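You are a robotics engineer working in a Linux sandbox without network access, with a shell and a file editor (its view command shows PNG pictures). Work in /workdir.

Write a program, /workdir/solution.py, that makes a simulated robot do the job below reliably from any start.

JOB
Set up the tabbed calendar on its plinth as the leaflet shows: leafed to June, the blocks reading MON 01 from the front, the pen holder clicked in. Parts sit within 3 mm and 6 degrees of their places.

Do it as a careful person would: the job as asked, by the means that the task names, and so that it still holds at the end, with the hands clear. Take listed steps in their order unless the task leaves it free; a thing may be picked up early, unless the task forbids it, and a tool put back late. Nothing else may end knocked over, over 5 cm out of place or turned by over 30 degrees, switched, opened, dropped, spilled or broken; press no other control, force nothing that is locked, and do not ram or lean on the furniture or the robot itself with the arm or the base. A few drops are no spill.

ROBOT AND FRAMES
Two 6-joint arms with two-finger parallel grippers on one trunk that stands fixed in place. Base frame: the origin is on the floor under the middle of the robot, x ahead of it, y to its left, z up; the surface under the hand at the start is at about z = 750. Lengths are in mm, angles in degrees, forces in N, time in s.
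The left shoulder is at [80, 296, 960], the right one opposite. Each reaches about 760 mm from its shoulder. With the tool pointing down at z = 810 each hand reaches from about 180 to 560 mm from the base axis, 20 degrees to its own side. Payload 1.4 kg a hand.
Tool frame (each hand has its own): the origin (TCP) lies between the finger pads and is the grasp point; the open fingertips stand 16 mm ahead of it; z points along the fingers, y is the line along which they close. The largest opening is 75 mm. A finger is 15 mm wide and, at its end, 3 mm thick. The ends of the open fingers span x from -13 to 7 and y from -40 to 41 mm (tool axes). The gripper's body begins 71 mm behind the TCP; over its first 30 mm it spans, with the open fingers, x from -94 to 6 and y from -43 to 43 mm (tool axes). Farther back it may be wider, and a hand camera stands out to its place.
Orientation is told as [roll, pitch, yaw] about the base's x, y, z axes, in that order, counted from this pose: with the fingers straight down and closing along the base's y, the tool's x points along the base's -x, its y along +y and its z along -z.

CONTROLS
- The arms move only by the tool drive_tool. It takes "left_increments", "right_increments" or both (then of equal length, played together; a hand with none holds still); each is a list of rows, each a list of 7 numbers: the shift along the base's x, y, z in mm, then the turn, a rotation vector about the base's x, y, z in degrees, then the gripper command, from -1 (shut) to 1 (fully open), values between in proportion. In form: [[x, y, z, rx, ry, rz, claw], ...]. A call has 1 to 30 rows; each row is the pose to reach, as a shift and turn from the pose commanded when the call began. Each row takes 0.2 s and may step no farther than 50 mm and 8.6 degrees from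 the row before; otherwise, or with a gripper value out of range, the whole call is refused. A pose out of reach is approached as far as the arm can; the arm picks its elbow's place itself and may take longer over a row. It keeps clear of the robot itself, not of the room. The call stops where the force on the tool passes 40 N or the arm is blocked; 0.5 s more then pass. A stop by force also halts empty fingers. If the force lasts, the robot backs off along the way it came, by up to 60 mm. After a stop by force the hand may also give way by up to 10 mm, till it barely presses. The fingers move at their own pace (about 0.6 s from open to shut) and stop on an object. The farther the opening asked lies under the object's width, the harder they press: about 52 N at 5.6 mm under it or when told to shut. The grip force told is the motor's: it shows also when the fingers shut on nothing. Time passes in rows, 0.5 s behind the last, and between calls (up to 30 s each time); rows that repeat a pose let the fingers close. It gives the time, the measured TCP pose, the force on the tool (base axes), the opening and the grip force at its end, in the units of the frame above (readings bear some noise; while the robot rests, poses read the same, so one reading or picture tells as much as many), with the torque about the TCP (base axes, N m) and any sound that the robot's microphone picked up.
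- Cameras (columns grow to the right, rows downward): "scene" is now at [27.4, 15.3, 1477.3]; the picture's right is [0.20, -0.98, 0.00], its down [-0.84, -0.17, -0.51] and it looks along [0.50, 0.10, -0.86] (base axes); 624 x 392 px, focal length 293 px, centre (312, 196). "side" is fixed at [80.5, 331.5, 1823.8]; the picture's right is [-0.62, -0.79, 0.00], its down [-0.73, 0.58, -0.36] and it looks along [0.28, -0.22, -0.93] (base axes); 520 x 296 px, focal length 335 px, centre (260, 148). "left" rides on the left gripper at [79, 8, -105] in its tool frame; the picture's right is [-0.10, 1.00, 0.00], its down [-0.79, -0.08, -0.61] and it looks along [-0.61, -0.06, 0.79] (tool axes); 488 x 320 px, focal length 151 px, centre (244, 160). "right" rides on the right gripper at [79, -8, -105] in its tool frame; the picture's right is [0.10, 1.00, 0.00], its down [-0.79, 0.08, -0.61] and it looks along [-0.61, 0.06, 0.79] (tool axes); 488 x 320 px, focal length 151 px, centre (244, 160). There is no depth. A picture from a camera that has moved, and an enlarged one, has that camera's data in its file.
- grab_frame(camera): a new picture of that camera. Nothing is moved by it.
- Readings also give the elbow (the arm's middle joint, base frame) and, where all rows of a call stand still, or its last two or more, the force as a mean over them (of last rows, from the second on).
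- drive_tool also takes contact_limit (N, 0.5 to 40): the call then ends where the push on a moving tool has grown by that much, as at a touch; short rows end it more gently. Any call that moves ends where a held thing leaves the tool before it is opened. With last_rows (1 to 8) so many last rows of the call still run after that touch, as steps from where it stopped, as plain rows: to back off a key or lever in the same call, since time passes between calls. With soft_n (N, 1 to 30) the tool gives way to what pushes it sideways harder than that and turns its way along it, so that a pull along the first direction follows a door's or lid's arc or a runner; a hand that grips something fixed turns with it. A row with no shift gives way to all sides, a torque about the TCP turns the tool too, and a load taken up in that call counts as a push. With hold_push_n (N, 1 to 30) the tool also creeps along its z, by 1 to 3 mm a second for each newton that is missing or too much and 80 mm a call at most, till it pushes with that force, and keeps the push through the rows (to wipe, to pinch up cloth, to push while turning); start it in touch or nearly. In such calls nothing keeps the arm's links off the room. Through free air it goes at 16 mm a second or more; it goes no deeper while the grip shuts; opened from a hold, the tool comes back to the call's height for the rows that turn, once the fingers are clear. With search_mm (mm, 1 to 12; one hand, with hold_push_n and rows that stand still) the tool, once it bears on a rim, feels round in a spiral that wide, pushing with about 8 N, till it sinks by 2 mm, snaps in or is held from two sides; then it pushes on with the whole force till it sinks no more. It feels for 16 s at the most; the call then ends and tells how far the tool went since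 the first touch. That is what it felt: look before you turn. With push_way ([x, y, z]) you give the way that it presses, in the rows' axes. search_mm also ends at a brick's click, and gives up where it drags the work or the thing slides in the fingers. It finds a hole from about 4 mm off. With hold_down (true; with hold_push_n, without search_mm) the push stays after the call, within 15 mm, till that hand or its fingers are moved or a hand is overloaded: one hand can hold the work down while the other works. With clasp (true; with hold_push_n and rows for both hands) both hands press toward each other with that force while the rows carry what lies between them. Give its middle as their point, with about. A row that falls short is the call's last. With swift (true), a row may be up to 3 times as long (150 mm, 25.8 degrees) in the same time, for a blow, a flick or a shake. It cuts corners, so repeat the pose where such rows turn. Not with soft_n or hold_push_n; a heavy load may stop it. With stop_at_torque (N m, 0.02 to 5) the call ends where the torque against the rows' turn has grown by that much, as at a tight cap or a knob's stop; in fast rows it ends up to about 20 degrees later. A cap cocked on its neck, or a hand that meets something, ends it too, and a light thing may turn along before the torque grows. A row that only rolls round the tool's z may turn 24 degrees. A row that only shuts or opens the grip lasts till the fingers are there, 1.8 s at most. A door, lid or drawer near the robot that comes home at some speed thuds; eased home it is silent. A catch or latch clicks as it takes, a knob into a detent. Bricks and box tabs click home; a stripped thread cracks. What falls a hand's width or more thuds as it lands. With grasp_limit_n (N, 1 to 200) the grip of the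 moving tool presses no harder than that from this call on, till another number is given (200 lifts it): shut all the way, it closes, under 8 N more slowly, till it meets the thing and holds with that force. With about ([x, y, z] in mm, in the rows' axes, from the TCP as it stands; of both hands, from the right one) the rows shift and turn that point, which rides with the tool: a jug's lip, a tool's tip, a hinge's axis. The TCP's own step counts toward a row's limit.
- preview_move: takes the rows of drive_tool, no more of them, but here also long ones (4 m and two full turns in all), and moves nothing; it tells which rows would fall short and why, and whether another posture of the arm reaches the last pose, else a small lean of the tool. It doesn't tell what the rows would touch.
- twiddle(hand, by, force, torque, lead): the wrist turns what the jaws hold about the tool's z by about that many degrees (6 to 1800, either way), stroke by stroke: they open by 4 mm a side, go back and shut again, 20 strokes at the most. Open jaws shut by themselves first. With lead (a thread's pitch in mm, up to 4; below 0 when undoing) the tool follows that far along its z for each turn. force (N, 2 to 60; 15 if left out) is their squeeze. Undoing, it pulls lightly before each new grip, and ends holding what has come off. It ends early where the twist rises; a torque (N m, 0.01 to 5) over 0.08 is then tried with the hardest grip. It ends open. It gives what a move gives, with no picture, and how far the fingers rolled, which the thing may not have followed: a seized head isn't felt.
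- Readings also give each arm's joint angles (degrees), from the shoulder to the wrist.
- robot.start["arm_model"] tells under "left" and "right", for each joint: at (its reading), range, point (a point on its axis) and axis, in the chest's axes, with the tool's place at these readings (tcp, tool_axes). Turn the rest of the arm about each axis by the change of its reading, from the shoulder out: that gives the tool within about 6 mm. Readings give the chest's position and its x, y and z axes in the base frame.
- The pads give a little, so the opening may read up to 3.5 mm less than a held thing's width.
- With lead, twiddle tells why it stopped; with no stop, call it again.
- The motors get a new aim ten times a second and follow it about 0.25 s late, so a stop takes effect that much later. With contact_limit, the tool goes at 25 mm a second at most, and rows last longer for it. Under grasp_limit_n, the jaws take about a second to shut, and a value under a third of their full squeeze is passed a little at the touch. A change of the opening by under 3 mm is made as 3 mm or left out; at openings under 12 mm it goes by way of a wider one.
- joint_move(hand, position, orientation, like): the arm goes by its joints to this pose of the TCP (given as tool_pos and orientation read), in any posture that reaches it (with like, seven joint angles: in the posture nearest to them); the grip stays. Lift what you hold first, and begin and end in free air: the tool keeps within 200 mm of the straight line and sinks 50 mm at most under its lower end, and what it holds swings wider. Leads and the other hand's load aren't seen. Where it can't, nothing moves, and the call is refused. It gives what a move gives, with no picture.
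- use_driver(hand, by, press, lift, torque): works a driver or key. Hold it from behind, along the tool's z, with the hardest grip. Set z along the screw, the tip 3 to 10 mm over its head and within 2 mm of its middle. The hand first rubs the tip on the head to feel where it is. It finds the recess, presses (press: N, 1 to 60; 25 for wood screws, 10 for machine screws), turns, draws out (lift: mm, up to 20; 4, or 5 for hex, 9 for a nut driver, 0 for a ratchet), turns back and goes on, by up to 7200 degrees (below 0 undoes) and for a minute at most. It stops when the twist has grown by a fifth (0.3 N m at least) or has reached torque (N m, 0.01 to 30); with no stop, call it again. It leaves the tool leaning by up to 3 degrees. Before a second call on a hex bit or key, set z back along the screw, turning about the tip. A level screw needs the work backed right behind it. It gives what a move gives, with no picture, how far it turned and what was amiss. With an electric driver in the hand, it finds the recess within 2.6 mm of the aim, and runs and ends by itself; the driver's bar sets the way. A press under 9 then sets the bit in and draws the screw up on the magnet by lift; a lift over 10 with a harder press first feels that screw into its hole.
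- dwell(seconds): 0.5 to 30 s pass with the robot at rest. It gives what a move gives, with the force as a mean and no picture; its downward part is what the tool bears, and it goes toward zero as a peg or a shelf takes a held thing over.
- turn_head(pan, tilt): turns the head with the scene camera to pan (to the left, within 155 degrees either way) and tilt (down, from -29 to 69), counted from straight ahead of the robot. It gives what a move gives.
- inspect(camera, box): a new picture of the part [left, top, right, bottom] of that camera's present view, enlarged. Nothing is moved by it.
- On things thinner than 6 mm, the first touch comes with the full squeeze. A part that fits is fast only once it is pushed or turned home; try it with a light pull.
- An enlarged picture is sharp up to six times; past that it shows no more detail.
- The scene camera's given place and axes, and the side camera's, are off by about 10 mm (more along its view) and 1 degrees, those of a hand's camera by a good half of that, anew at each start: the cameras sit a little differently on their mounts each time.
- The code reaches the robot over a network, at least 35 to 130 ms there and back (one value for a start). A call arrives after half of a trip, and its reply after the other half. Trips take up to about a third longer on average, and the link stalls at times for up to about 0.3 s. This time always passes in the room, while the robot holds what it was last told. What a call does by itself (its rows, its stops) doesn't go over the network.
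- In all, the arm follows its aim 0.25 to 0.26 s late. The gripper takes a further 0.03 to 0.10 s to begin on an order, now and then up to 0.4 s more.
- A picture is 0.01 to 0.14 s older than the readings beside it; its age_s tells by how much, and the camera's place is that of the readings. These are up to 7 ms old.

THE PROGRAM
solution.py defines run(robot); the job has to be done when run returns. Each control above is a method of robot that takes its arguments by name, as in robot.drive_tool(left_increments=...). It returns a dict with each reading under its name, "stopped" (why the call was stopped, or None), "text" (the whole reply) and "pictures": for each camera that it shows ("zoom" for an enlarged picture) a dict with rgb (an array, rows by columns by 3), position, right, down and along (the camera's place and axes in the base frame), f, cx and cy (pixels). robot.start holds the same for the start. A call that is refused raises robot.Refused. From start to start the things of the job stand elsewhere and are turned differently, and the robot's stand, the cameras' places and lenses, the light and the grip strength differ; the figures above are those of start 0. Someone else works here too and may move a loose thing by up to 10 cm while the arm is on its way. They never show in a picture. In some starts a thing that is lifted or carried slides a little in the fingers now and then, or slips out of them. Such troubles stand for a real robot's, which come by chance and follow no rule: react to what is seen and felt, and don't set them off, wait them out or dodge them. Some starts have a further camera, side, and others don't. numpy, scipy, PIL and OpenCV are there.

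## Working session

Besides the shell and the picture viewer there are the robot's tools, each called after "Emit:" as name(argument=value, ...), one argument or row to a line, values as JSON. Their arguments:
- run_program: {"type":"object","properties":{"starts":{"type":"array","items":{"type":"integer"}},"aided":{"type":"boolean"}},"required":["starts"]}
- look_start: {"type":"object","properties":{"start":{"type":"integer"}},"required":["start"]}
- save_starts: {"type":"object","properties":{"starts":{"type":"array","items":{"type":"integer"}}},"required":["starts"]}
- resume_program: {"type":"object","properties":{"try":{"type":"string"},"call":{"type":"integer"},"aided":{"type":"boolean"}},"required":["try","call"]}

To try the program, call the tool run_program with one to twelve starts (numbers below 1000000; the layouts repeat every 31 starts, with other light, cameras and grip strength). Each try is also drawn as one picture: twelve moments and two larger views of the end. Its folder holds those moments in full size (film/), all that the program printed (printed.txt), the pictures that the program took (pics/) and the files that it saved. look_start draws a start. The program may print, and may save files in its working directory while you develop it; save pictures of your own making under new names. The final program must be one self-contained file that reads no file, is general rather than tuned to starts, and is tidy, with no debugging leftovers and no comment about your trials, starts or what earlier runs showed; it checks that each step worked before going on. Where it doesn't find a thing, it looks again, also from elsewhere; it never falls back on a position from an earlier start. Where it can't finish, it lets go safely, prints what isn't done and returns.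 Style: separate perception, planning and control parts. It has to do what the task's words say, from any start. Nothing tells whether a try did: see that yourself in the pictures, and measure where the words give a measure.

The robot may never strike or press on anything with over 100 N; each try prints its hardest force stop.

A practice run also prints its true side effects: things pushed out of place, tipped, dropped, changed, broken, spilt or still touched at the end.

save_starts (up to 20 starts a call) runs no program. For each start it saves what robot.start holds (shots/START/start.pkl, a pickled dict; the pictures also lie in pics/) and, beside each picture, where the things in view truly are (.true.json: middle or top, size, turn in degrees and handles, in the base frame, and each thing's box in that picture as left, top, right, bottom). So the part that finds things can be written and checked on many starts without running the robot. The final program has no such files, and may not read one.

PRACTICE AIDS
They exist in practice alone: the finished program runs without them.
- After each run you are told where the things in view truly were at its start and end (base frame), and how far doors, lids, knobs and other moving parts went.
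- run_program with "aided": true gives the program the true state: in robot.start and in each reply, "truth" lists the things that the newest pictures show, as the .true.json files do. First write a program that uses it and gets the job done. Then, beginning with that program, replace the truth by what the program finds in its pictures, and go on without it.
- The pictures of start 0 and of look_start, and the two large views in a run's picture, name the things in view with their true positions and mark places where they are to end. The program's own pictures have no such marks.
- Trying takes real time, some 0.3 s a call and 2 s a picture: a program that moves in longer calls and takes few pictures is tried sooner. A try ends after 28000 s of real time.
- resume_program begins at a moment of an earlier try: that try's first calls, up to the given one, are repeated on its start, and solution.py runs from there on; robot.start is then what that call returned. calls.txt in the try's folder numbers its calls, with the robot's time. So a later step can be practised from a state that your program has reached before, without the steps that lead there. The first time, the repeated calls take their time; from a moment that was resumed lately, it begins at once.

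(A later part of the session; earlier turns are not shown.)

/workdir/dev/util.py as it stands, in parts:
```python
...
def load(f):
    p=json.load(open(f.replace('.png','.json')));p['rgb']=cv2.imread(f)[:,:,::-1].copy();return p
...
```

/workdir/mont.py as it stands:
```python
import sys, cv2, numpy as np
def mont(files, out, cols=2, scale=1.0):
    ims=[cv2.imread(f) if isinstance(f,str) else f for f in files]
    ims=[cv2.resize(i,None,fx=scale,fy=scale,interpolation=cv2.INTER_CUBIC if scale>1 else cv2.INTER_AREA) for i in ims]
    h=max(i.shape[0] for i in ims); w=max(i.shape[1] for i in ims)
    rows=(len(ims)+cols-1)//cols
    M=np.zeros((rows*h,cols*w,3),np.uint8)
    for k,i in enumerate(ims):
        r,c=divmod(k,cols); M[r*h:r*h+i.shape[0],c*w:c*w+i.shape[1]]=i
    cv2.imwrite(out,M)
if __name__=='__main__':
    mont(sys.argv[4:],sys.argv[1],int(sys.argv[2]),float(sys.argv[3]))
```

```bash
cd /workdir; cat src/geometry.py src/vision.py
```

```text
# ======================================================================
# Geometry: poses are 4 x 4 matrices, lengths are mm, angles are degrees
# ======================================================================
import itertools

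import cv2
import numpy as np
from scipy.spatial.transform import Rotation

X, Y, Z = np.eye(3)
TOOL_DOWN = np.diag([-1.0, 1.0, -1.0])


def unit(v):
    v = np.asarray(v, float)
    return v / np.maximum(np.linalg.norm(v, axis=-1, keepdims=True), 1e-12)


def length(v):
    return float(np.linalg.norm(v))


def wrap(angle, period=360.0):
    return (angle + period / 2) % period - period / 2


def turn(rotvec):
    return Rotation.from_rotvec(np.radians(rotvec)).as_matrix()


def rx(angle):
    return turn(angle * X)


def ry(angle):
    return turn(angle * Y)


def rz(angle):
    return turn(angle * Z)


def rotvec_of(rotation):
    return np.degrees(Rotation.from_matrix(rotation[:3, :3]).as_rotvec())


def angle_between(a, b):
    return float(np.degrees(np.arccos(np.clip(unit(a) @ unit(b), -1, 1))))


def nearest_rotation(matrix):
    u, _, v = np.linalg.svd(matrix)
    return u @ v


def axes_from(z, y):
    """The rotation with this z axis whose y axis lies nearest to y."""
    z = unit(z)
    y = unit(y - z * (z @ y))
    return np.column_stack([np.cross(y, z), y, z])


def pose(rotation=None, position=(0, 0, 0)):
    result = np.eye(4)
    if rotation is not None:
        result[:3, :3] = rotation[:3, :3]
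    result[:3, 3] = position
    return result


def offset(x=0.0, y=0.0, z=0.0):
    return pose(None, (x, y, z))


def inverse(frame):
    return pose(frame[:3, :3].T, -frame[:3, :3].T @ frame[:3, 3])


def place_of(frame):
    return frame[:3, 3].copy()


def yaw_of(frame):
    return float(np.degrees(np.arctan2(frame[1, 0], frame[0, 0])))


def tilt_of(frame):
    return angle_between(frame[:3, 2], Z)


def transform(frame, points):
    return np.asarray(points, float) @ frame[:3, :3].T + frame[:3, 3]


def shifted(frame, shift):
    return pose(frame, frame[:3, 3] + shift)


def turned_about(frame, rotation, centre):
    return pose(rotation @ frame[:3, :3], centre + rotation @ (frame[:3, 3] - centre))


def nudged(frame, step):
    """The frame after a shift and a turn about its own origin, both in the outer axes."""
    return pose(turn(step[3:6]) @ frame[:3, :3], frame[:3, 3] + step[:3])


def difference(goal, start):
    """The step for which nudged(start, step) is goal."""
    return np.r_[goal[:3, 3] - start[:3, 3], rotvec_of(goal[:3, :3] @ start[:3, :3].T)]


def box_corners(low, high):
    return np.array(list(itertools.product(*zip(low, high))), float)
from geometry import *
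# ======================================================================
# Perception, general part: pictures, and fitting edge models to them
# ======================================================================


class View:
    """A picture together with the camera that took it."""

    def __init__(self, picture, camera):
        self.rgb = np.asarray(picture["rgb"], np.float32)[..., :3]
        self.size = np.array(self.rgb.shape[1::-1])
        self.focal = picture["f"]
        self.centre = np.array([picture["cx"], picture["cy"]])
        self.camera = camera
        self.smooth = cv2.GaussianBlur(self.rgb, (0, 0), 0.7)
        self.free = np.ones(self.rgb.shape[:2], np.uint8)

    @property
    def eye(self):
        return self.camera[:3, 3]

    def project(self, points):
        local = (np.asarray(points, float) - self.eye) @ self.camera[:3, :3]
        return local[..., :2] / np.maximum(local[..., 2:], 1.0) * self.focal + self.centre

    def rays(self, pixels):
        flat = (np.asarray(pixels, float) - self.centre) / self.focal
        return np.concatenate([flat, np.ones_like(flat[..., :1])], -1) @ self.camera[:3, :3].T

    def on_level(self, pixels, height):
        rays = self.rays(pixels)
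        return self.eye + rays * (height - self.eye[2]) / np.minimum(rays[..., 2:], -1e-3)

    def scale_at(self, point):
        """Pixels per mm at this point."""
        return self.focal / max((point - self.eye) @ self.camera[:3, 2], 20.0)

    def read(self, image, pixels):
        """The image's values at any array of pixel places."""
        flat = np.clip(pixels, -9, 9999).reshape(-1, 2).astype(np.float32) - 0.5
        padded = np.pad(flat, ((0, -len(flat) % 512), (0, 0))).reshape(-1, 512, 2)
        values = cv2.remap(image, padded, None, cv2.INTER_LINEAR, borderMode=cv2.BORDER_REPLICATE)
        values = values.reshape(-1, *image.shape[2:])[:len(flat)]
        return values.reshape(*pixels.shape[:-1], *image.shape[2:])

    def colours(self, points):
        return self.read(self.smooth, self.project(points))

    def shows(self, pixels, border=2):
        inside = ((pixels > border) & (pixels < self.size - border)).all(-1)
        return inside & (self.read(self.free, pixels) > 0)

    def hide(self, points, margin=3):
        """Marks the outline of a convex body as blocking the view."""
        hull = cv2.convexHull(np.clip(self.project(points), -9999, 9999).astype(np.int32))
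        cv2.fillConvexPoly(self.free, hull, 0)
        cv2.polylines(self.free, [hull], True, 0, 2 * int(margin) + 1)


class Edges:
    """The edges of a part, in its own frame, cut into short straight pieces.

    A piece has two ends and the normals of its two faces; it shows while one of them faces
    the camera. A piece with a tint is looked for, on the part's outline, as a rise of that
    colour mix toward the part's inside; all others as any change of colour.
    """

    def __init__(self, piece=10.0):
        self.piece = piece
        self.ends = np.zeros((0, 2, 3))
        self.faces = np.zeros((0, 2, 3))
        self.tints = np.zeros((0, 3))

    def line(self, a, b, faces=(Z, Z), tint=(0, 0, 0), trim=0.8):
        a, b = np.array(a, float), np.array(b, float)
        along = unit(b - a)
        count = max(1, round(length(b - a) / self.piece))
        knots = np.linspace(a + trim * along, b - trim * along, count + 1)
        self.ends = np.r_[self.ends, np.stack([knots[:-1], knots[1:]], 1)]
        self.faces = np.r_[self.faces, np.tile(np.array(faces, float), (count, 1, 1))]
        self.tints = np.r_[self.tints, np.tile(np.array(tint, float), (count, 1))]
        return self

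    def path(self, points, **options):
            self.line(a, b, **options)
        return self

    def rim(self, points, normal, outward, tint=(0, 0, 0)):
        """The border of a thin plate with this normal, which shows from both of its sides."""
        faces = unit(np.array([normal, np.negative(normal)]) + 0.02 * np.asarray(outward))
        return self.path(points, faces=faces, tint=tint)

    def box(self, low, high, tint=(0, 0, 0)):
        bounds = np.array([low, high], float)
        for axis in range(3):
            i, j = (axis + 1) % 3, (axis + 2) % 3
            for side_i, side_j in itertools.product((0, 1), repeat=2):
                ends = bounds.copy()
                ends[:, i], ends[:, j] = bounds[side_i, i], bounds[side_j, j]
                faces = np.eye(3)[[i, j]] * [[2 * side_i - 1], [2 * side_j - 1]]
                self.line(*ends, faces=faces, tint=tint)
        return self

    def ring(self, centre, radius, count=16):
        angles = np.linspace(0, 2 * np.pi, count + 1)
        reach = radius * 2 / (1 + np.cos(np.pi / count))
        points = centre + reach * np.c_[np.cos(angles), np.sin(angles), 0 * angles]
        return self.path(points, trim=0)

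    def add(self, other, frame):
        self.ends = np.r_[self.ends, transform(frame, other.ends)]
        self.faces = np.r_[self.faces, other.faces @ frame[:3, :3].T]
        self.tints = np.r_[self.tints, other.tints]
        return self

    def seen_from(self, eye):
        """The ends, tints and inward directions of the pieces that show from this place."""
        middles = self.ends.mean(1)
        facing = (self.faces * unit(eye - middles)[:, None]).sum(-1)
        shown = facing.max(1) > 0.03
        outline = facing.min(1) < 0.03
        inward = -unit(self.faces.sum(1))
        return self.ends[shown], (self.tints * outline[:, None])[shown], inward[shown]


def edge_pieces(view, model, frame):
    """Where the model's visible pieces lie: ends in space and in the picture, normals, tints."""
    ends, tints, inward = model.seen_from(transform(inverse(frame), view.eye))
    ends, inward = transform(frame, ends), inward @ frame[:3, :3].T
    pixels = view.project(ends)
    along = pixels[:, 1] - pixels[:, 0]
    normals = unit(along[:, ::-1] * [1, -1])
    toward = view.project(ends.mean(1) + inward) - view.project(ends.mean(1))
    normals *= np.where((normals * toward).sum(-1) < 0, -1, 1)[:, None]
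    keep = view.shows(pixels).all(1) & (np.linalg.norm(along, axis=-1) > 1.5)
    return ends[keep], pixels[keep], normals[keep], tints[keep]


def edge_strength(rise, level, tints):
    """How much like the wanted edge each colour step is, for its brightness."""
    tinted = np.abs(tints).sum(-1) > 0
    strength = np.where(tinted, np.maximum((rise * tints).sum(-1), 0), np.linalg.norm(rise, axis=-1))
    return strength, strength / (level + 25)


def find_edges(view, model, frame, reach):
    """For each visible piece, the edge found within reach (mm) to its sides.

    Gives the pieces' middles, the pixels found, the edges' normals and their clearness (0 to 1).
    """
    ends, pixels, normals, tints = edge_pieces(view, model, frame)
    middles = ends.mean(1)
    if not len(ends):
        return middles, pixels[:, 0], normals, np.zeros(0)
    depth = np.maximum((middles - view.eye) @ view.camera[:3, 2], 20)
    span = np.clip(reach * view.focal / depth, 2.0, 70.0)
    steps = np.arange(-int(span.max()) - 3, int(span.max()) + 3.1, 0.5)
    share = np.linspace(0.08, 0.92, 6)[None, :, None]
    base = pixels[:, :1] * (1 - share) + pixels[:, 1:] * share
    probes = base[:, :, None] + steps[:, None] * normals[:, None, None]
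    profile = view.read(view.smooth, probes).mean(1)
    rise = profile[:, 4:] - profile[:, :-4]
    steps = steps[2:-2]
    strength, contrast = edge_strength(rise, profile[:, 2:-2].mean(-1), tints[:, None])
    peaks = np.zeros_like(strength, bool)
    peaks[:, 1:-1] = (strength[:, 1:-1] >= strength[:, :-2]) & (strength[:, 1:-1] > strength[:, 2:])
    peaks &= (np.abs(steps) <= span[:, None]) & view.shows(probes[:, 2, 2:-2])
    clear = contrast / (contrast + 0.15) * peaks
    best = np.clip((clear * np.exp(-0.7 * (steps / span[:, None]) ** 2)).argmax(1), 1, len(steps) - 2)
    rows = np.arange(len(best))
    before, at, after = (strength[rows, best + k] for k in (-1, 0, 1))
    fraction = np.clip(0.5 * (after - before) / np.maximum(2 * at - before - after, 1e-6), -0.5, 0.5)
    found = view.project(middles) + (steps[best] + 0.5 * fraction)[:, None] * normals
    return middles, found, normals, np.clip((clear[rows, best] - 0.15) / 0.4, 0, 1)


class Fit:
    """A fitted pose, the share and the number of pieces that lie on edges, and its spread."""

    def __init__(self, frame, support, count, spread):
        self.frame, self.support, self.count, self.spread = frame, support, count, spread


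def fit_edges(views, model, guess, doubt, reaches=(4, 2.5, 1.5, 1), start=None):
    """Moves a model from its guessed pose onto the edges in the views.

    doubt tells how far the guess may be off: three shifts and three turns, in the outer axes.
    """
    prior = np.diag(1 / np.square(np.asarray(doubt, float)))
    frame = guess if start is None else start
    normal, support, count = prior, 0.0, 0
    for reach in reaches:
        found = [find_edges(view, model, frame, reach) for view in views]
        local = [transform(inverse(frame), each[0]) for each in found]
        for _ in range(4):
            normal, pull, near = prior.copy(), prior @ difference(guess, frame), []
            for view, points, (_, pixels, normals, clear) in zip(views, local, found):
                points = transform(frame, points)
                depth = np.maximum((points - view.eye) @ view.camera[:3, 2], 20)
                at = view.project(points)
                lean = -((at - view.centre) * normals).sum(-1, keepdims=True) / view.focal
                slope = np.c_[normals, lean] @ view.camera[:3, :3].T * (view.focal / depth)[:, None]
                slope = np.c_[slope, np.radians(np.cross(points - frame[:3, 3], slope))]
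                miss = ((pixels - at) * normals).sum(-1)
                noise = np.hypot(0.5, 0.15 * view.focal / depth)
                width = np.maximum(noise, 0.3 * reach * view.focal / depth)
                weight = clear / (1 + (miss / width) ** 2) ** 2 / noise ** 2
                normal += slope.T @ (slope * weight[:, None])
                pull += slope.T @ (miss * weight)
                near.append((np.abs(miss) < 1.6 * noise) * np.minimum(2 * clear, 1))
            frame = nudged(frame, np.linalg.solve(normal, pull))
        near = np.concatenate(near)
        support, count = (float(near.mean()) if len(near) else 0.0), int(near.sum())
    return Fit(frame, support, count, np.sqrt(np.diag(np.linalg.inv(normal))))


def rank_poses(view, model, frames, blur):
    """A score for each of many similar poses: how well the model's edges lie on edges there."""
    frames = np.asarray(frames)
    middle = frames[len(frames) // 2]
    sigma = max(0.7, blur * view.scale_at(middle[:3, 3]))
    image = cv2.GaussianBlur(view.rgb, (0, 0), sigma)
    ends, tints, inward = model.seen_from(transform(inverse(middle), view.eye))
    points = np.concatenate([ends, ends.mean(1, keepdims=True) + inward[:, None]], 1)
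    pixels = view.project(np.einsum("fij,pkj->fpki", frames[:, :3, :3], points) + frames[:, None, None, :3, 3])
    centres = pixels[:, :, :2].mean(2)
    normals = unit((pixels[:, :, 1] - pixels[:, :, 0])[..., ::-1] * [1, -1])
    normals *= np.where((normals * (pixels[:, :, 2] - centres)).sum(-1, keepdims=True) < 0, -1, 1)
    inner, outer = (view.read(image, centres + side * 1.3 * sigma * normals) for side in (1, -1))
    _, contrast = edge_strength(inner - outer, (inner + outer).mean(-1) / 2, tints)
    return np.where(view.shows(centres), contrast / (contrast + 0.2), 0.2).mean(1)
```

```bash
cd /workdir; cat dev/kin.py dev/base.py dev/util.py; cat solution.py
```

```text
import numpy as np
from scipy.spatial.transform import Rotation as Rot
DOWN=np.diag([-1.,1.,-1.])
def unit(v):
    v=np.asarray(v,float); return v/np.linalg.norm(v)
def rot(axis,deg): return Rot.from_rotvec(unit(axis)*np.radians(deg)).as_matrix()
def rx(a): return rot([1,0,0],a)
def ry(a): return rot([0,1,0],a)
def rz(a): return rot([0,0,1],a)
def rotvec(R): return np.degrees(Rot.from_matrix(R).as_rotvec())
def from_rotvec(v): return Rot.from_rotvec(np.radians(v)).as_matrix()
def from_rpy(rpy): return Rot.from_euler('xyz',rpy,degrees=True).as_matrix()@DOWN
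def to_rpy(R): return Rot.from_matrix(R@DOWN).as_euler('xyz',degrees=True)
def pose(R=None,p=(0,0,0)):
    T=np.eye(4)
    if R is not None: T[:3,:3]=R
    T[:3,3]=p; return T
def inv(T):
    return pose(T[:3,:3].T,-T[:3,:3].T@T[:3,3])
def apply(T,P): return np.asarray(P,float)@T[:3,:3].T+T[:3,3]
def axes(z,y):
    z=unit(z); y=np.asarray(y,float); y=unit(y-z*(y@z)); return np.column_stack([np.cross(y,z),y,z])
class Kin:
    J=[0,1,3,4,5,6]
    def __init__(s,model,chest=(0,0,960)):
        s.at=np.array(model['at'])[s.J]; s.range=np.array(model['range'])[s.J]
        s.point=np.array(model['point'])[s.J]+chest; s.axis=np.array([unit(model['axis'][j]) for j in s.J])
        A=np.array(model['tool_axes']); u,_,v=np.linalg.svd(A.T)
        s.T0=pose(u@v,np.array(model['tcp'])+chest)
        s.K=[np.array([[0,-a[2],a[1]],[a[2],0,-a[0]],[-a[1],a[0],0]]) for a in s.axis]
    def chain(s,q):
        R=np.eye(3);p=np.zeros(3);P=[];A=[]
        for i in range(6):
            P.append(R@s.point[i]+p);A.append(R@s.axis[i])
            a=np.radians(q[i]-s.at[i]);K=s.K[i]
            Ri=np.eye(3)+np.sin(a)*K+(1-np.cos(a))*K@K
            p=p+R@(s.point[i]-Ri@s.point[i]);R=R@Ri
        return pose(R,p)@s.T0,np.array(P),np.array(A)
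    def fk(s,q): return s.chain(q)[0]
    def ik(s,T,q0=None,it=60):
        q=np.array(s.at if q0 is None else q0,float)
        for _ in range(it):
            F,P,A=s.chain(q)
            e=np.r_[T[:3,3]-F[:3,3],200*Rot.from_matrix(T[:3,:3]@F[:3,:3].T).as_rotvec()]
            if np.linalg.norm(e)<0.05: break
            Jm=np.vstack([np.cross(A,F[:3,3]-P).T,200*A.T])
            d=np.degrees(Jm.T@np.linalg.solve(Jm@Jm.T+25*np.eye(6),e))
            d*=min(1,20/max(abs(d).max(),1e-9))
            q=np.clip(q+d,s.range[:,0],s.range[:,1])
        return q,np.linalg.norm(e)
    def margin(s,T,q0=None):
        q,e=s.ik(T,q0)
        return (-e if e>1 else min((q-s.range[:,0]).min(),(s.range[:,1]-q).min())),q
import sys; sys.path.insert(0,'/workdir/dev')
from kin import *
np.set_printoptions(precision=1,suppress=True,linewidth=200)
class Arm:
    def __init__(s,bot,name):
        s.bot=bot;s.name=name;s.cmd=s.read();s.claw=np.clip(bot.last[name+'_gripper_width']/37.5-1,-1,1)
    def read(s):
        r=s.bot.last;return pose(from_rpy(r[s.name+'_orientation']),r[s.name+'_tool_pos'])
    def get(s,k): return np.array(s.bot.last[s.name+'_'+k])
    def rows(s,Ts,claws):
        return [list(map(float,np.r_[T[:3,3]-s.cmd[:3,3],rotvec(T[:3,:3]@s.cmd[:3,:3].T),c])) for T,c in zip(Ts,claws)]
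    def line(s,A,B,mm=40,deg=8):
        v=rotvec(B[:3,:3]@A[:3,:3].T);d=B[:3,3]-A[:3,3]
        n=int(max(1,np.ceil(np.linalg.norm(d)/mm),np.ceil(np.linalg.norm(v)/deg)))
        return [pose(from_rotvec(v*k/n)@A[:3,:3],A[:3,3]+d*k/n) for k in range(1,n+1)]
    def follow(s,Ts,claw=None,**kw):
        if claw is not None: s.claw=float(claw)
        for i in range(0,len(Ts),18):
            part=Ts[i:i+18]
            r=s.bot.call('drive_tool',**{s.name+'_increments':s.rows(part,[s.claw]*len(part))},**kw)
            if r['stopped']:
                print('STOP',s.name,r['stopped']); s.cmd=s.read(); return r
            s.cmd=part[-1].copy()
        return r
    def move(s,T,claw=None,mm=40,deg=8,**kw):
        return s.follow(s.line(s.cmd,T,mm,deg),claw,**kw)
    def grip(s,width,**kw):
        return s.follow([s.cmd],np.clip(width/37.5-1,-1,1),**kw)
    def err(s):
        T=s.read();return T[:3,3]-s.cmd[:3,3],rotvec(T[:3,:3]@s.cmd[:3,:3].T)
    def show(s,tag=''):
        print(tag,s.name,'pos',s.get('tool_pos'),'err',*s.err(),'F',s.get('force'),'w',s.get('gripper_width'),'q',s.get('joint angles'))
class Bot:
    def __init__(s,robot):
        s.robot=robot;s.last=dict(robot.start);s.L=Arm(s,'left');s.R=Arm(s,'right')
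    def call(s,name,**kw):
        r=getattr(s.robot,name)(**kw);s.last.update(r);return r
    def zoom(s,cam,box): return s.call('inspect',camera=cam,box=[int(b) for b in box])['pictures']['zoom']
    def frame(s,cam): return s.call('grab_frame',camera=cam)['pictures'][cam]
    def truth(s,name): return [t for t in s.last.get('truth',[]) if t['name']==name]
def cam_tool(name):
    sg=1 if name=='left' else -1
    R=np.array([[-0.0969*sg,0.9953,0],[-0.7857,-0.0792*sg,-0.6135],[-0.611,-0.0562*sg,0.7896]]).T
    u,_,v=np.linalg.svd(R);return pose(u@v,[79,8*sg,-105])
def look_pose(name,eye,target,up):
    z=unit(np.array(target,float)-eye);C=pose(axes(z,up),eye)
    return C@inv(cam_tool(name))
def cam_T(p): 
    u,_,v=np.linalg.svd(np.column_stack([p['right'],p['down'],p['along']]));return pose(u@v,p['position'])
def proj(p,P,C=None):
    Q=apply(inv(cam_T(p) if C is None else C),P);return Q[...,:2]/Q[...,2:]*p['f']+[p['cx'],p['cy']]
def box_around(p,P,pad=4):
    uv=proj(p,P);h,w=p['rgb'].shape[:2]
    lo=np.clip(uv.min(0)-pad,0,[w-8,h-8]);hi=np.clip(uv.max(0)+pad,8,[w,h])
    return [lo[0],lo[1],hi[0],hi[1]]
def corners(c,s): return np.array([[c[0]+i*s[0]/2,c[1]+j*s[1]/2,c[2]+k*s[2]/2] for i in(-1,1) for j in(-1,1) for k in (-1,1)])
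import pickle
_s=pickle.load(open('/workdir/shots/0/start.pkl','rb'))
KIN={n:Kin(_s['arm_model'][n]) for n in ('left','right')}
def _q(s): return s.get('joint angles')[Kin.J]
def _goto(s,T,claw=None,q0=None,**kw):
    k=KIN[s.name];qa,_=k.ik(s.cmd,_q(s));qb,e=k.ik(T,qa if q0 is None else q0)
    if e>1: qb,e=k.ik(T)
    if e>1: raise RuntimeError(f'unreachable {e} {qb}')
    n=1
    while True:
        Ts=[k.fk(qa+(qb-qa)*i/n) for i in range(n+1)]
        if all(np.linalg.norm(a[:3,3]-b[:3,3])<45 and np.linalg.norm(rotvec(a[:3,:3].T@b[:3,:3]))<8 for a,b in zip(Ts,Ts[1:])):break
        n+=1
    return s.follow(Ts[1:],claw,**kw)
Arm.goto=_goto
def tr(b,*names):
    for t in b.last.get('truth',[]):
        if any(n in t['name'] for n in names): print('   T',t['name'],t['centre'],t.get('yaw',''),t.get('tilt',''),t.get('now',''),t.get('axis',''),t.get('pivot',''))
def shift(T,d): return pose(T[:3,:3],T[:3,3]+d)
def along(T,d): return T@pose(None,d)
def turn_about(T,R,c): return pose(R@T[:3,:3],np.array(c)+R@(T[:3,3]-c))
import sys,json,glob,cv2; sys.path.insert(0,'/workdir/dev'); sys.path.insert(0,'/workdir')
from base import *
from mont import mont
from scipy.optimize import least_squares
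def load(f):
    p=json.load(open(f.replace('.png','.json')));p['rgb']=cv2.imread(f)[:,:,::-1].copy();return p
def pic(run,n): return load(glob.glob(f'/workdir/runs/{run:03d}_*/pics/{n:03d}_*.png')[0])
def rectify(p,C,T,xr,yr,res=4,grid=10):
    xs=np.arange(xr[0],xr[1],1/res);ys=np.arange(yr[1],yr[0],-1/res)
    X,Y=np.meshgrid(xs,ys);uv=proj(p,apply(T,np.dstack([X,Y,0*X])),C).astype(np.float32)-0.5
    im=cv2.remap(p['rgb'][:,:,::-1],uv[...,0],uv[...,1],cv2.INTER_CUBIC)
    if grid:
        for x in range(int(np.ceil(xr[0]/grid))*grid,int(xr[1]),grid):
            u=int((x-xr[0])*res);cv2.line(im,(u,0),(u,8),(0,255,255));cv2.putText(im,str(x),(u-10,20),0,0.35,(0,255,255))
        for y in range(int(np.ceil(yr[0]/grid))*grid,int(yr[1]),grid):
            v=int((yr[1]-y)*res);cv2.line(im,(0,v),(8,v),(0,255,255));cv2.putText(im,str(y),(10,v+4),0,0.35,(0,255,255))
    return im
def perturb(T,x): return T@pose(from_rotvec(x[:3]),x[3:6])
def backproj(p,C,T,uv,z=0):
    A=inv(T)@C;uv=np.asarray(uv,float)
    d=np.c_[(uv-[p['cx'],p['cy']])/p['f'],np.ones(len(uv))]@A[:3,:3].T
    return A[:3,3]+d*((z-A[2,3])/d[:,2])[:,None]
import vision as V, geometry as G
def MOUNT(name):
    sg=1 if name=='left' else -1
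    R=np.array([[-0.0970*sg,0.9953,0],[-0.7871,-0.0767*sg,-0.6120],[-0.6091,-0.0594*sg,0.7909]]).T
    return pose(G.nearest_rotation(R),[78.7,8.0*sg,-105])
def draw(view,model,T,scale=2,reach=None):
    im=cv2.resize(view.rgb.astype(np.uint8)[:,:,::-1],None,fx=scale,fy=scale,interpolation=cv2.INTER_CUBIC)
    _,px,_,_=V.edge_pieces(view,model,T)
    for a,b in px: cv2.line(im,tuple(((a*scale-.5)*16).astype(int)),tuple(((b*scale-.5)*16).astype(int)),(0,255,0),1,cv2.LINE_AA,4)
    return im
def bundle(items,build,p0,psig,reaches,doubt):
    """items: [view,T,guess,extra]; build(p,extra)->Edges with fixed piece count"""
    p=np.array(p0,float)
    for reach in reaches:
        obs=[]
        for it in items:
            v,T,g,e=it;m=build(p,e)
            it[1]=T=V.fit_edges([v],m,g,doubt,(reach,),start=T).frame
            mid,px,nr,cl=V.find_edges(v,m,T,reach)
            allm=apply(T,m.ends.mean(1));idx=np.array([np.argmin(np.linalg.norm(allm-q,axis=1)) for q in mid],int)
            obs.append((idx,px,nr,cl))
        n=len(p);N=n+6*len(items);H=np.zeros((N,N));g_=np.zeros(N)
        H[:n,:n]=np.diag(1/np.square(psig));g_[:n]=(np.array(p0)-p)/np.square(psig);rs=[]
        cache={}
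        for k,((v,T,g,e),(idx,px,nr,cl)) in enumerate(zip(items,obs)):
            if e not in cache:
                m0=build(p,e).ends.mean(1);cache[e]=(m0,[build(p+0.01*np.eye(n)[j],e).ends.mean(1) for j in range(n)])
            m0,ms=cache[e]
            f=lambda P,T:((v.project(apply(T,P[idx]))-px)*nr).sum(1)
            r=f(m0,T);J=[(f(mj,T)-r)/0.01 if len(mj)==len(m0) else 0*r for mj in ms]+[(f(m0,G.nudged(T,0.01*np.eye(6)[j]))-r)/0.01 for j in range(6)]
            J=np.array(J).T;w=cl/(1+(r/max(0.7,0.3*reach*v.scale_at(T[:3,3])))**2)**2/0.25
            ii=np.r_[:n,n+6*k:n+6*k+6];H[np.ix_(ii,ii)]+=J.T@(J*w[:,None]);g_[ii]-=J.T@(r*w)
            jj=ii[n:];H[jj,jj]+=1/np.square(doubt);g_[jj]+=G.difference(g,T)/np.square(doubt);rs.append(r[cl>.5])
        d=np.linalg.solve(H,g_);p+=d[:n]
        for k,it in enumerate(items): it[1]=G.nudged(it[1],d[n+6*k:n+6*k+6])
    print('median resid',np.median(abs(np.concatenate(rs))).round(3))
    return p,np.sqrt(np.diag(np.linalg.inv(H)))[:n]
import sys,os; sys.path.insert(0,'/workdir/dev')
from base import *
import time
def run(robot):
    t0=time.time()
    b=Bot(robot);L,R=b.L,b.R
    log=[]
    def rec(tag,arm,p):
        log.append(dict(tag=tag,arm=arm and arm.name,pic=p,last={k:v for k,v in b.last.items() if k not in('pictures','arm_model')},cmd=arm and arm.cmd.copy()))
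    pl=b.truth('calendar plinth')[0];c=np.array(pl['centre'])
    park={'left':pose(DOWN,[230,600,1000]),'right':pose(DOWN,[230,-600,1000])}
    for A in (L,R): A.goto(park[A.name])
    p=b.frame('scene');rec('scene',None,p)
    rec('plinth',None,b.zoom('scene',box_around(p,corners(c,[200,345,0]))))
    cc=b.truth('tabbed calendar')[0]['centre']
    rec('cal',None,b.zoom('scene',box_around(p,corners(cc,[200,290,0]))))
    rng=np.random.default_rng(int(c[0]))
    for A,sg in ((L,1),(R,-1)):
        A.goto(pose(rz(sg*10)@ry(-35)@DOWN,[480,sg*640,860]))
        for w in (75,55,35,15):
            A.grip(w);rec('finger',A,b.zoom(A.name,[130,125,360,275]))
        A.move(shift(A.cmd,[0,0,130]))
        n=0
        while n<12:
            T=pose(rz(rng.uniform(-60,100)*-sg)@ry(rng.uniform(-45,5))@rx(rng.uniform(-20,20))@DOWN,c+[rng.uniform(-80,20),rng.uniform(-120,120),rng.uniform(100,200)])
            m,q=KIN[A.name].margin(T)
            Cm=T@cam_tool(A.name);l=apply(inv(Cm),c)
            if m<8 or abs(l[0]/l[2])>0.7 or not -0.65<l[1]/l[2]<-0.05 or apply(T,[-94,0,-90])[0]>c[0]+110: continue
            A.goto(T,claw=1);n+=1
            rec('view',A,b.frame(A.name))
        A.move(shift(A.cmd,[-50,0,40]))
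        A.goto(park[A.name])
    pickle.dump(log,open('log.pkl','wb'));print(time.time()-t0)
```

View /workdir/start0/pics/000_scene.png

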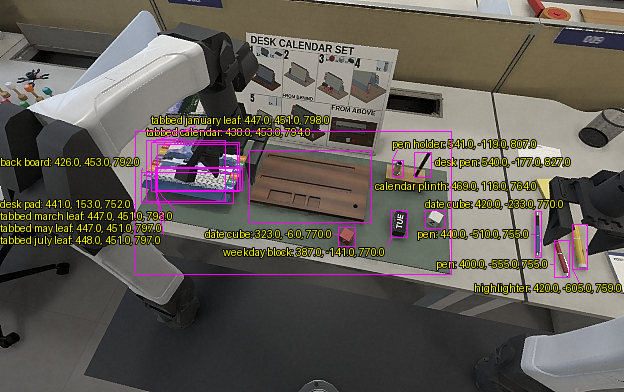

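```bash
cd /workdir; ls runs/002_start0/pics runs/003_start0/pics runs/004_start0/pics runs/005_start0/pics runs/006_start0/pics runs/007_start0/pics runs/008_start0/pics| tr '\n' ' '; cat shots/0/pics/000_scene.true.json | python3 -c "
import json,sys
for t in json.load(sys.stdin): print(t)"
```

```text
runs/002_start0/pics: 000_left.json 000_left.png 000_right.json 000_right.png 000_scene.json 000_scene.png 000_side.json 000_side.png 001_zoom.json 001_zoom.png 002_zoom.json 002_zoom.png 003_zoom.json 003_zoom.png 004_zoom.json 004_zoom.png 005_zoom.json 005_zoom.png 006_zoom.json 006_zoom.png 007_zoom.json 007_zoom.png 008_zoom.json 008_zoom.png 009_zoom.json 009_zoom.png 010_zoom.json 010_zoom.png  runs/003_start0/pics: 000_left.json 000_left.png 000_right.json 000_right.png 000_scene.json 000_scene.png 000_side.json 000_side.png 002_left.json 002_left.png 007_left.json 007_left.png 008_zoom.json 008_zoom.png 010_right.json 010_right.png 011_zoom.json 011_zoom.png 014_right.json 014_right.png 015_zoom.json 015_zoom.png 018_right.json 018_right.png 019_scene.json 019_scene.png  runs/004_start0/pics: 000_left.json 000_left.png 000_right.json 000_right.png 000_scene.json 000_scene.png 000_side.json 000_side.png 002_scene.json 002_scene.png 003_zoom.json 003_zoom.png 004_zoom.json 004_zoom.png 009_right.json 009_right.png 010_zoom.json 010_zoom.png 011_zoom.json 011_zoom.png 012_zoom.json 012_zoom.png 014_right.json 014_right.png 017_right.json 017_right.png 018_zoom.json 018_zoom.png 022_scene.json 022_scene.png 023_zoom.json 023_zoom.png 025_zoom.json 025_zoom.png 027_zoom.json 027_zoom.png 028_right.json 028_right.png  runs/005_start0/pics: 000_left.json 000_left.png 000_right.json 000_right.png 000_scene.json 000_scene.png 000_side.json 000_side.png 003_scene.json 003_scene.png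 006_left.json 006_left.png 007_zoom.json 007_zoom.png 010_left.json 010_left.png 011_zoom.json 011_zoom.png 014_scene.json 014_scene.png 016_scene.json 016_scene.png 017_left.json 017_left.png  runs/006_start0/pics: 019_left.json 019_left.png 020_scene.json 020_scene.png 024_scene.json 024_scene.png 026_scene.json 026_scene.png 028_scene.json 028_scene.png 030_scene.json 030_scene.png 032_scene.json 032_scene.png 034_scene.json 034_scene.png 036_scene.json 036_scene.png 038_scene.json 038_scene.png 040_scene.json 040_scene.png 042_scene.json 042_scene.png 044_scene.json 044_scene.png 046_scene.json 046_scene.png 047_zoom.json 047_zoom.png  runs/007_start0/pics: 053_zoom.json 053_zoom.png 054_scene.json 054_scene.png 055_zoom.json 055_zoom.png 057_scene.json 057_scene.png 059_scene.json 059_scene.png 061_scene.json 061_scene.png 062_zoom.json 062_zoom.png 063_zoom.json 063_zoom.png 065_scene.json 065_scene.png 067_scene.json 067_scene.png  runs/008_start0/pics: 066_zoom.json 066_zoom.png 070_scene.json 070_scene.png 072_scene.json 072_scene.png 074_scene.json 074_scene.png 076_scene.json 076_scene.png 078_scene.json 078_scene.png 080_scene.json 080_scene.png 082_scene.json 082_scene.png 084_scene.json 084_scene.png 086_scene.json 086_scene.png 088_scene.json 088_scene.png 090_scene.json 090_scene.png 092_scene.json 092_scene.png 094_scene.json 094_scene.png time_s
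things
```

```bash
cd /workdir; python3 -c "
import json,sys
for t in json.load(open('shots/0/pics/000_scene.true.json'))['things']: print(t)"; ./show 2 3 1
```

```text
{'name': 'calendar plinth', 'centre': [469.0, 116.0, 764.0], 'size': [325.0, 180.0, 18.0], 'yaw': -90.0, 'tilt': 0, 'foot_top_z': [755.0, 773.0], 'box': [249, 150, 371, 222]}
{'name': 'date cube', 'centre': [420.0, -233.0, 770.0], 'size': [30.0, 30.0, 30.0], 'yaw': 65.0, 'tilt': 0, 'foot_top_z': [755.0, 785.0], 'box': [425, 210, 444, 228]}
{'name': 'tabbed calendar', 'centre': [438.0, 453.0, 794.0], 'size': [218.0, 179.0, 12.0], 'yaw': -90.0, 'tilt': 0, 'foot_top_z': [788.0, 800.0], 'box': [146, 140, 225, 201]}
{'name': 'weekday block', 'centre': [387.0, -141.0, 770.0], 'size': [62.0, 30.0, 30.0], 'yaw': -3.0, 'tilt': 0, 'foot_top_z': [755.0, 785.0], 'box': [391, 210, 407, 237]}
{'name': 'date cube', 'centre': [323.0, -6.0, 770.0], 'size': [30.0, 30.0, 30.0], 'yaw': -24.0, 'tilt': 0, 'foot_top_z': [755.0, 785.0], 'box': [338, 227, 355, 246]}
{'name': 'desk pen', 'centre': [540.0, -177.0, 827.0], 'size': [10.0, 10.0, 134.0], 'yaw': -90.0, 'tilt': 2, 'foot_top_z': [760.0, 894.0], 'box': [414, 152, 431, 177]}
{'name': 'pen holder', 'centre': [541.0, -119.0, 807.0], 'size': [24.0, 24.0, 56.0], 'yaw': -90.0, 'tilt': 0, 'foot_top_z': [779.0, 835.0], 'box': [392, 160, 403, 176]}
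{'name': 'pen', 'centre': [440.0, -510.0, 755.0], 'size': [142.0, 12.0, 10.0], 'yaw': -10.0, 'tilt': 0, 'foot_top_z': [750.0, 760.0], 'box': [535, 211, 541, 257]}
{'name': 'pen', 'centre': [400.0, -555.0, 755.0], 'size': [142.0, 12.0, 10.0], 'yaw': 5.0, 'tilt': 0, 'foot_top_z': [750.0, 760.0], 'box': [554, 240, 569, 277]}
{'name': 'desk pad', 'centre': [441.0, 153.0, 752.0], 'size': [860.0, 320.0, 5.0], 'yaw': -90.0, 'tilt': 0, 'foot_top_z': [750.0, 755.0], 'box': [135, 131, 451, 274]}
{'name': 'back board', 'centre': [426.0, 453.0, 792.0], 'moves': 'turns', 'axis': [0.0, -1.0, 0.0], 'pivot': [511.0, 453.0, 791.0], 'now': -0.0, 'shut_open': [0.0, 28.0], 'box': [141, 172, 233, 203]}
{'name': 'highlighter', 'centre': [420.0, -605.0, 759.0], 'size': [122.0, 17.0, 17.0], 'yaw': -4.0, 'tilt': 0, 'foot_top_z': [750.0, 767.0], 'box': [572, 224, 587, 269]}
{'name': 'tabbed january leaf', 'centre': [447.0, 451.0, 798.0], 'moves': 'turns', 'axis': [0.0, 1.0, 0.0], 'pivot': [519.0, 453.0, 795.0], 'now': -0.0, 'shut_open': [0.0, 329.0], 'box': [151, 142, 239, 191]}
{'name': 'tabbed march leaf', 'centre': [447.0, 451.0, 798.0], 'moves': 'turns', 'axis': [0.0, 1.0, 0.0], 'pivot': [519.0, 453.0, 795.0], 'now': -0.0, 'shut_open': [0.0, 329.0], 'box': [157, 144, 237, 190]}
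{'name': 'tabbed may leaf', 'centre': [447.0, 451.0, 797.0], 'moves': 'turns', 'axis': [0.0, 1.0, 0.0], 'pivot': [519.0, 453.0, 795.0], 'now': -0.0, 'shut_open': [0.0, 329.0], 'box': [156, 168, 240, 190]}
{'name': 'tabbed july leaf', 'centre': [448.0, 451.0, 797.0], 'moves': 'turns', 'axis': [0.0, 1.0, 0.0], 'pivot': [519.0, 453.0, 795.0], 'now': -0.0, 'shut_open': [0.0, 329.0], 'box': [155, 167, 242, 190]}
001_zoom.png 002_zoom.png 003_zoom.png 004_zoom.png 005_zoom.png 006_zoom.png 007_zoom.png 008_zoom.png 009_zoom.png 010_zoom.png
```

View /tmp/a.png

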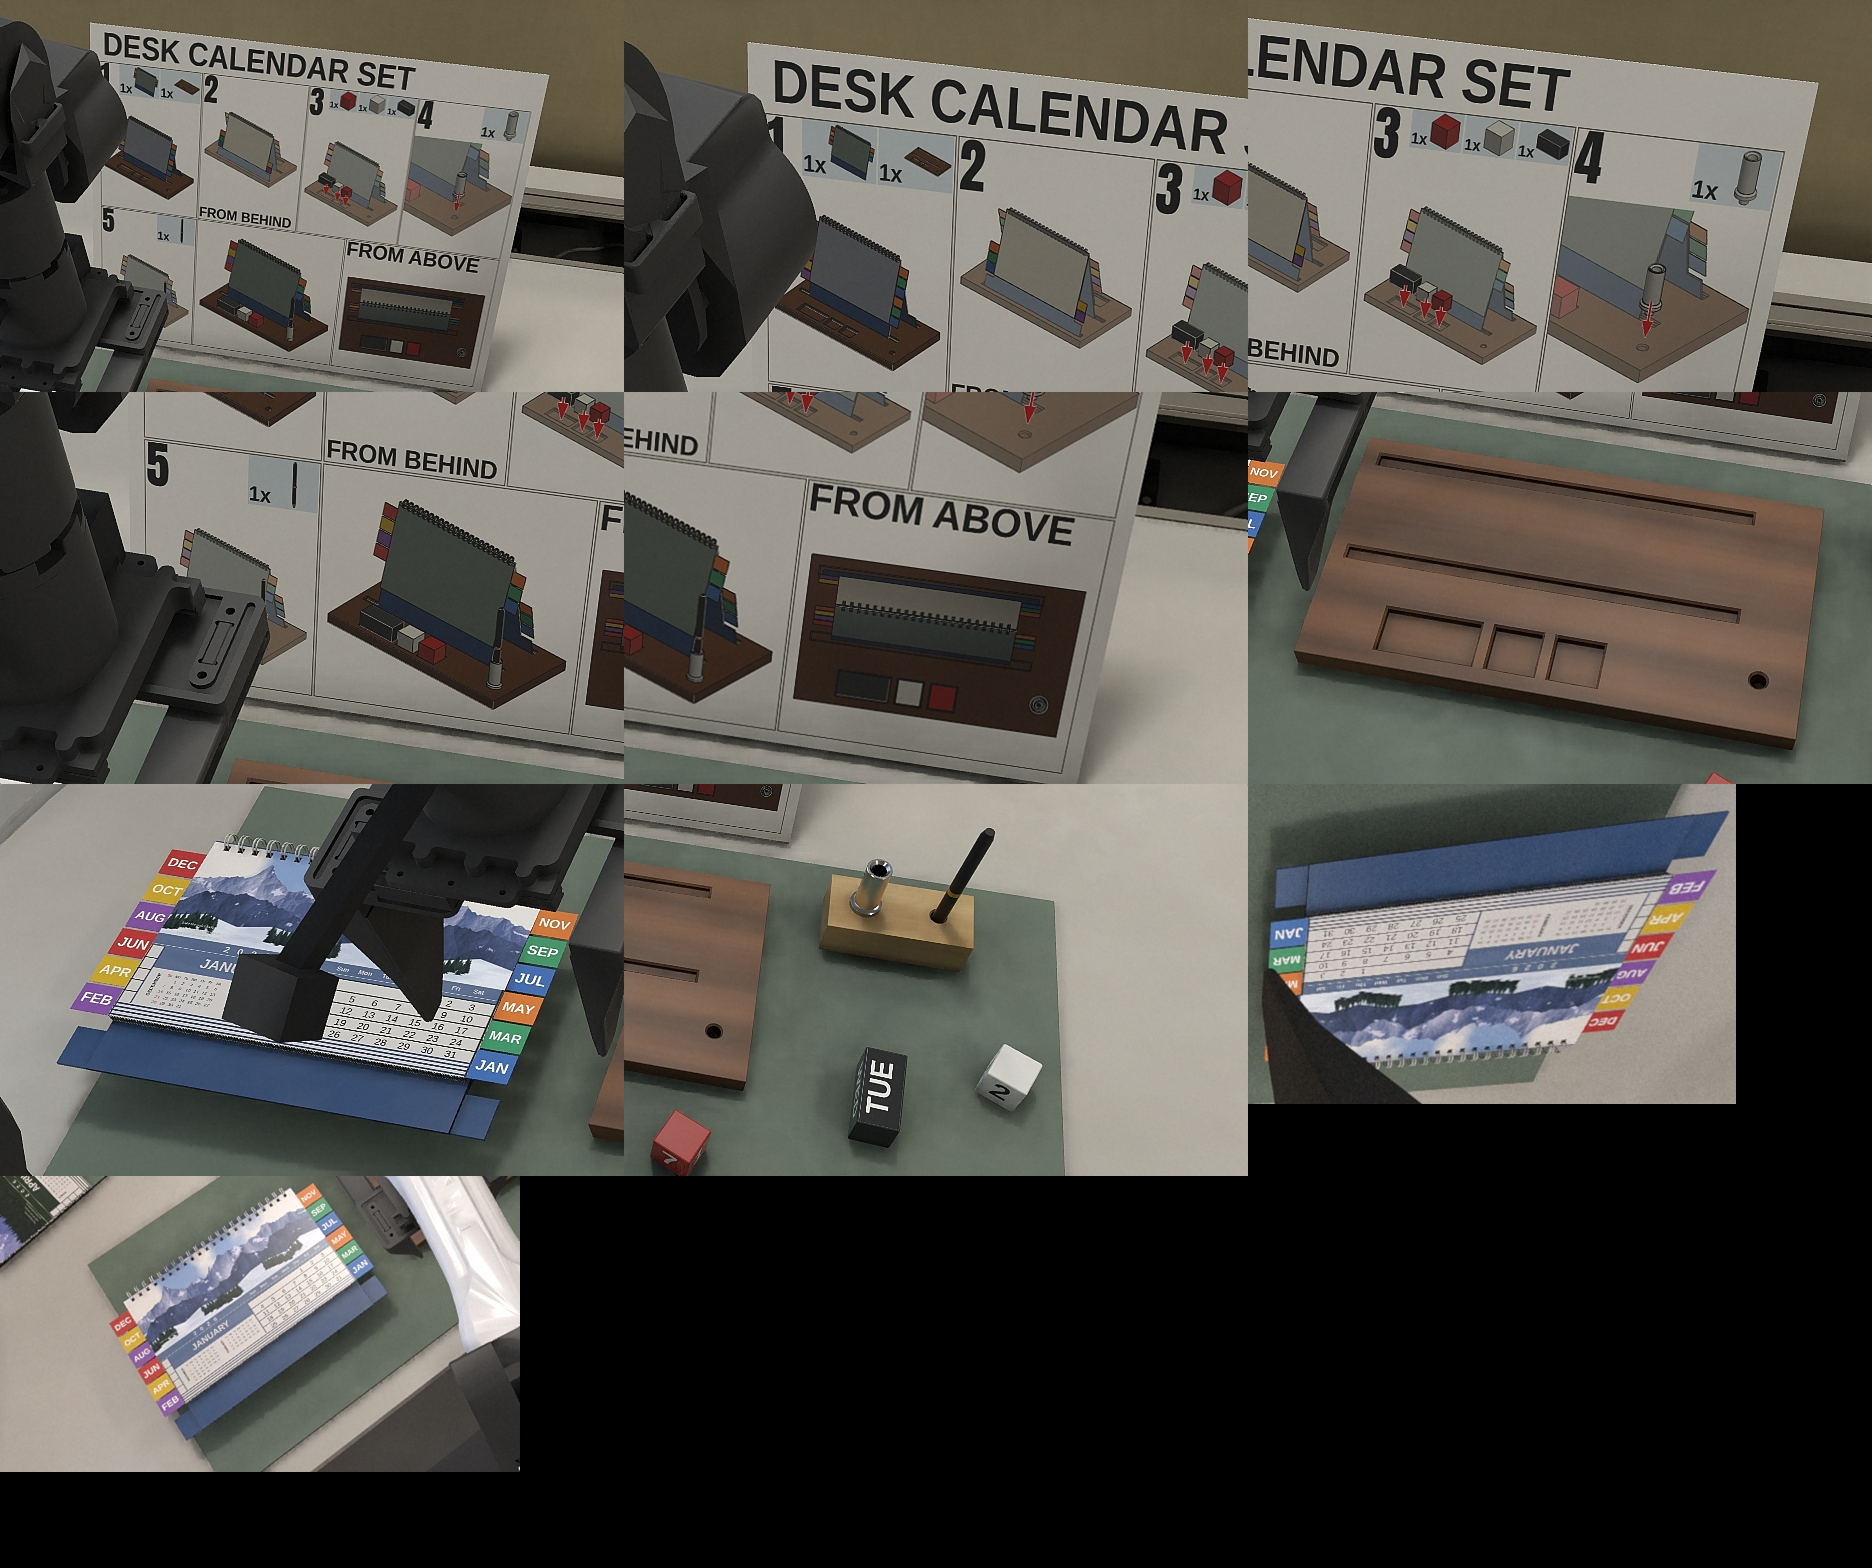

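```bash
cd /workdir; python3 mont.py /tmp/a.png 3 1 runs/004_start0/pics/0{10,11,12,23,25,27}_zoom.png runs/006_start0/pics/047_zoom.png runs/007_start0/pics/0{53,55,62,63}_zoom.png runs/008_start0/pics/066_zoom.png
```

```text
(no output)
```

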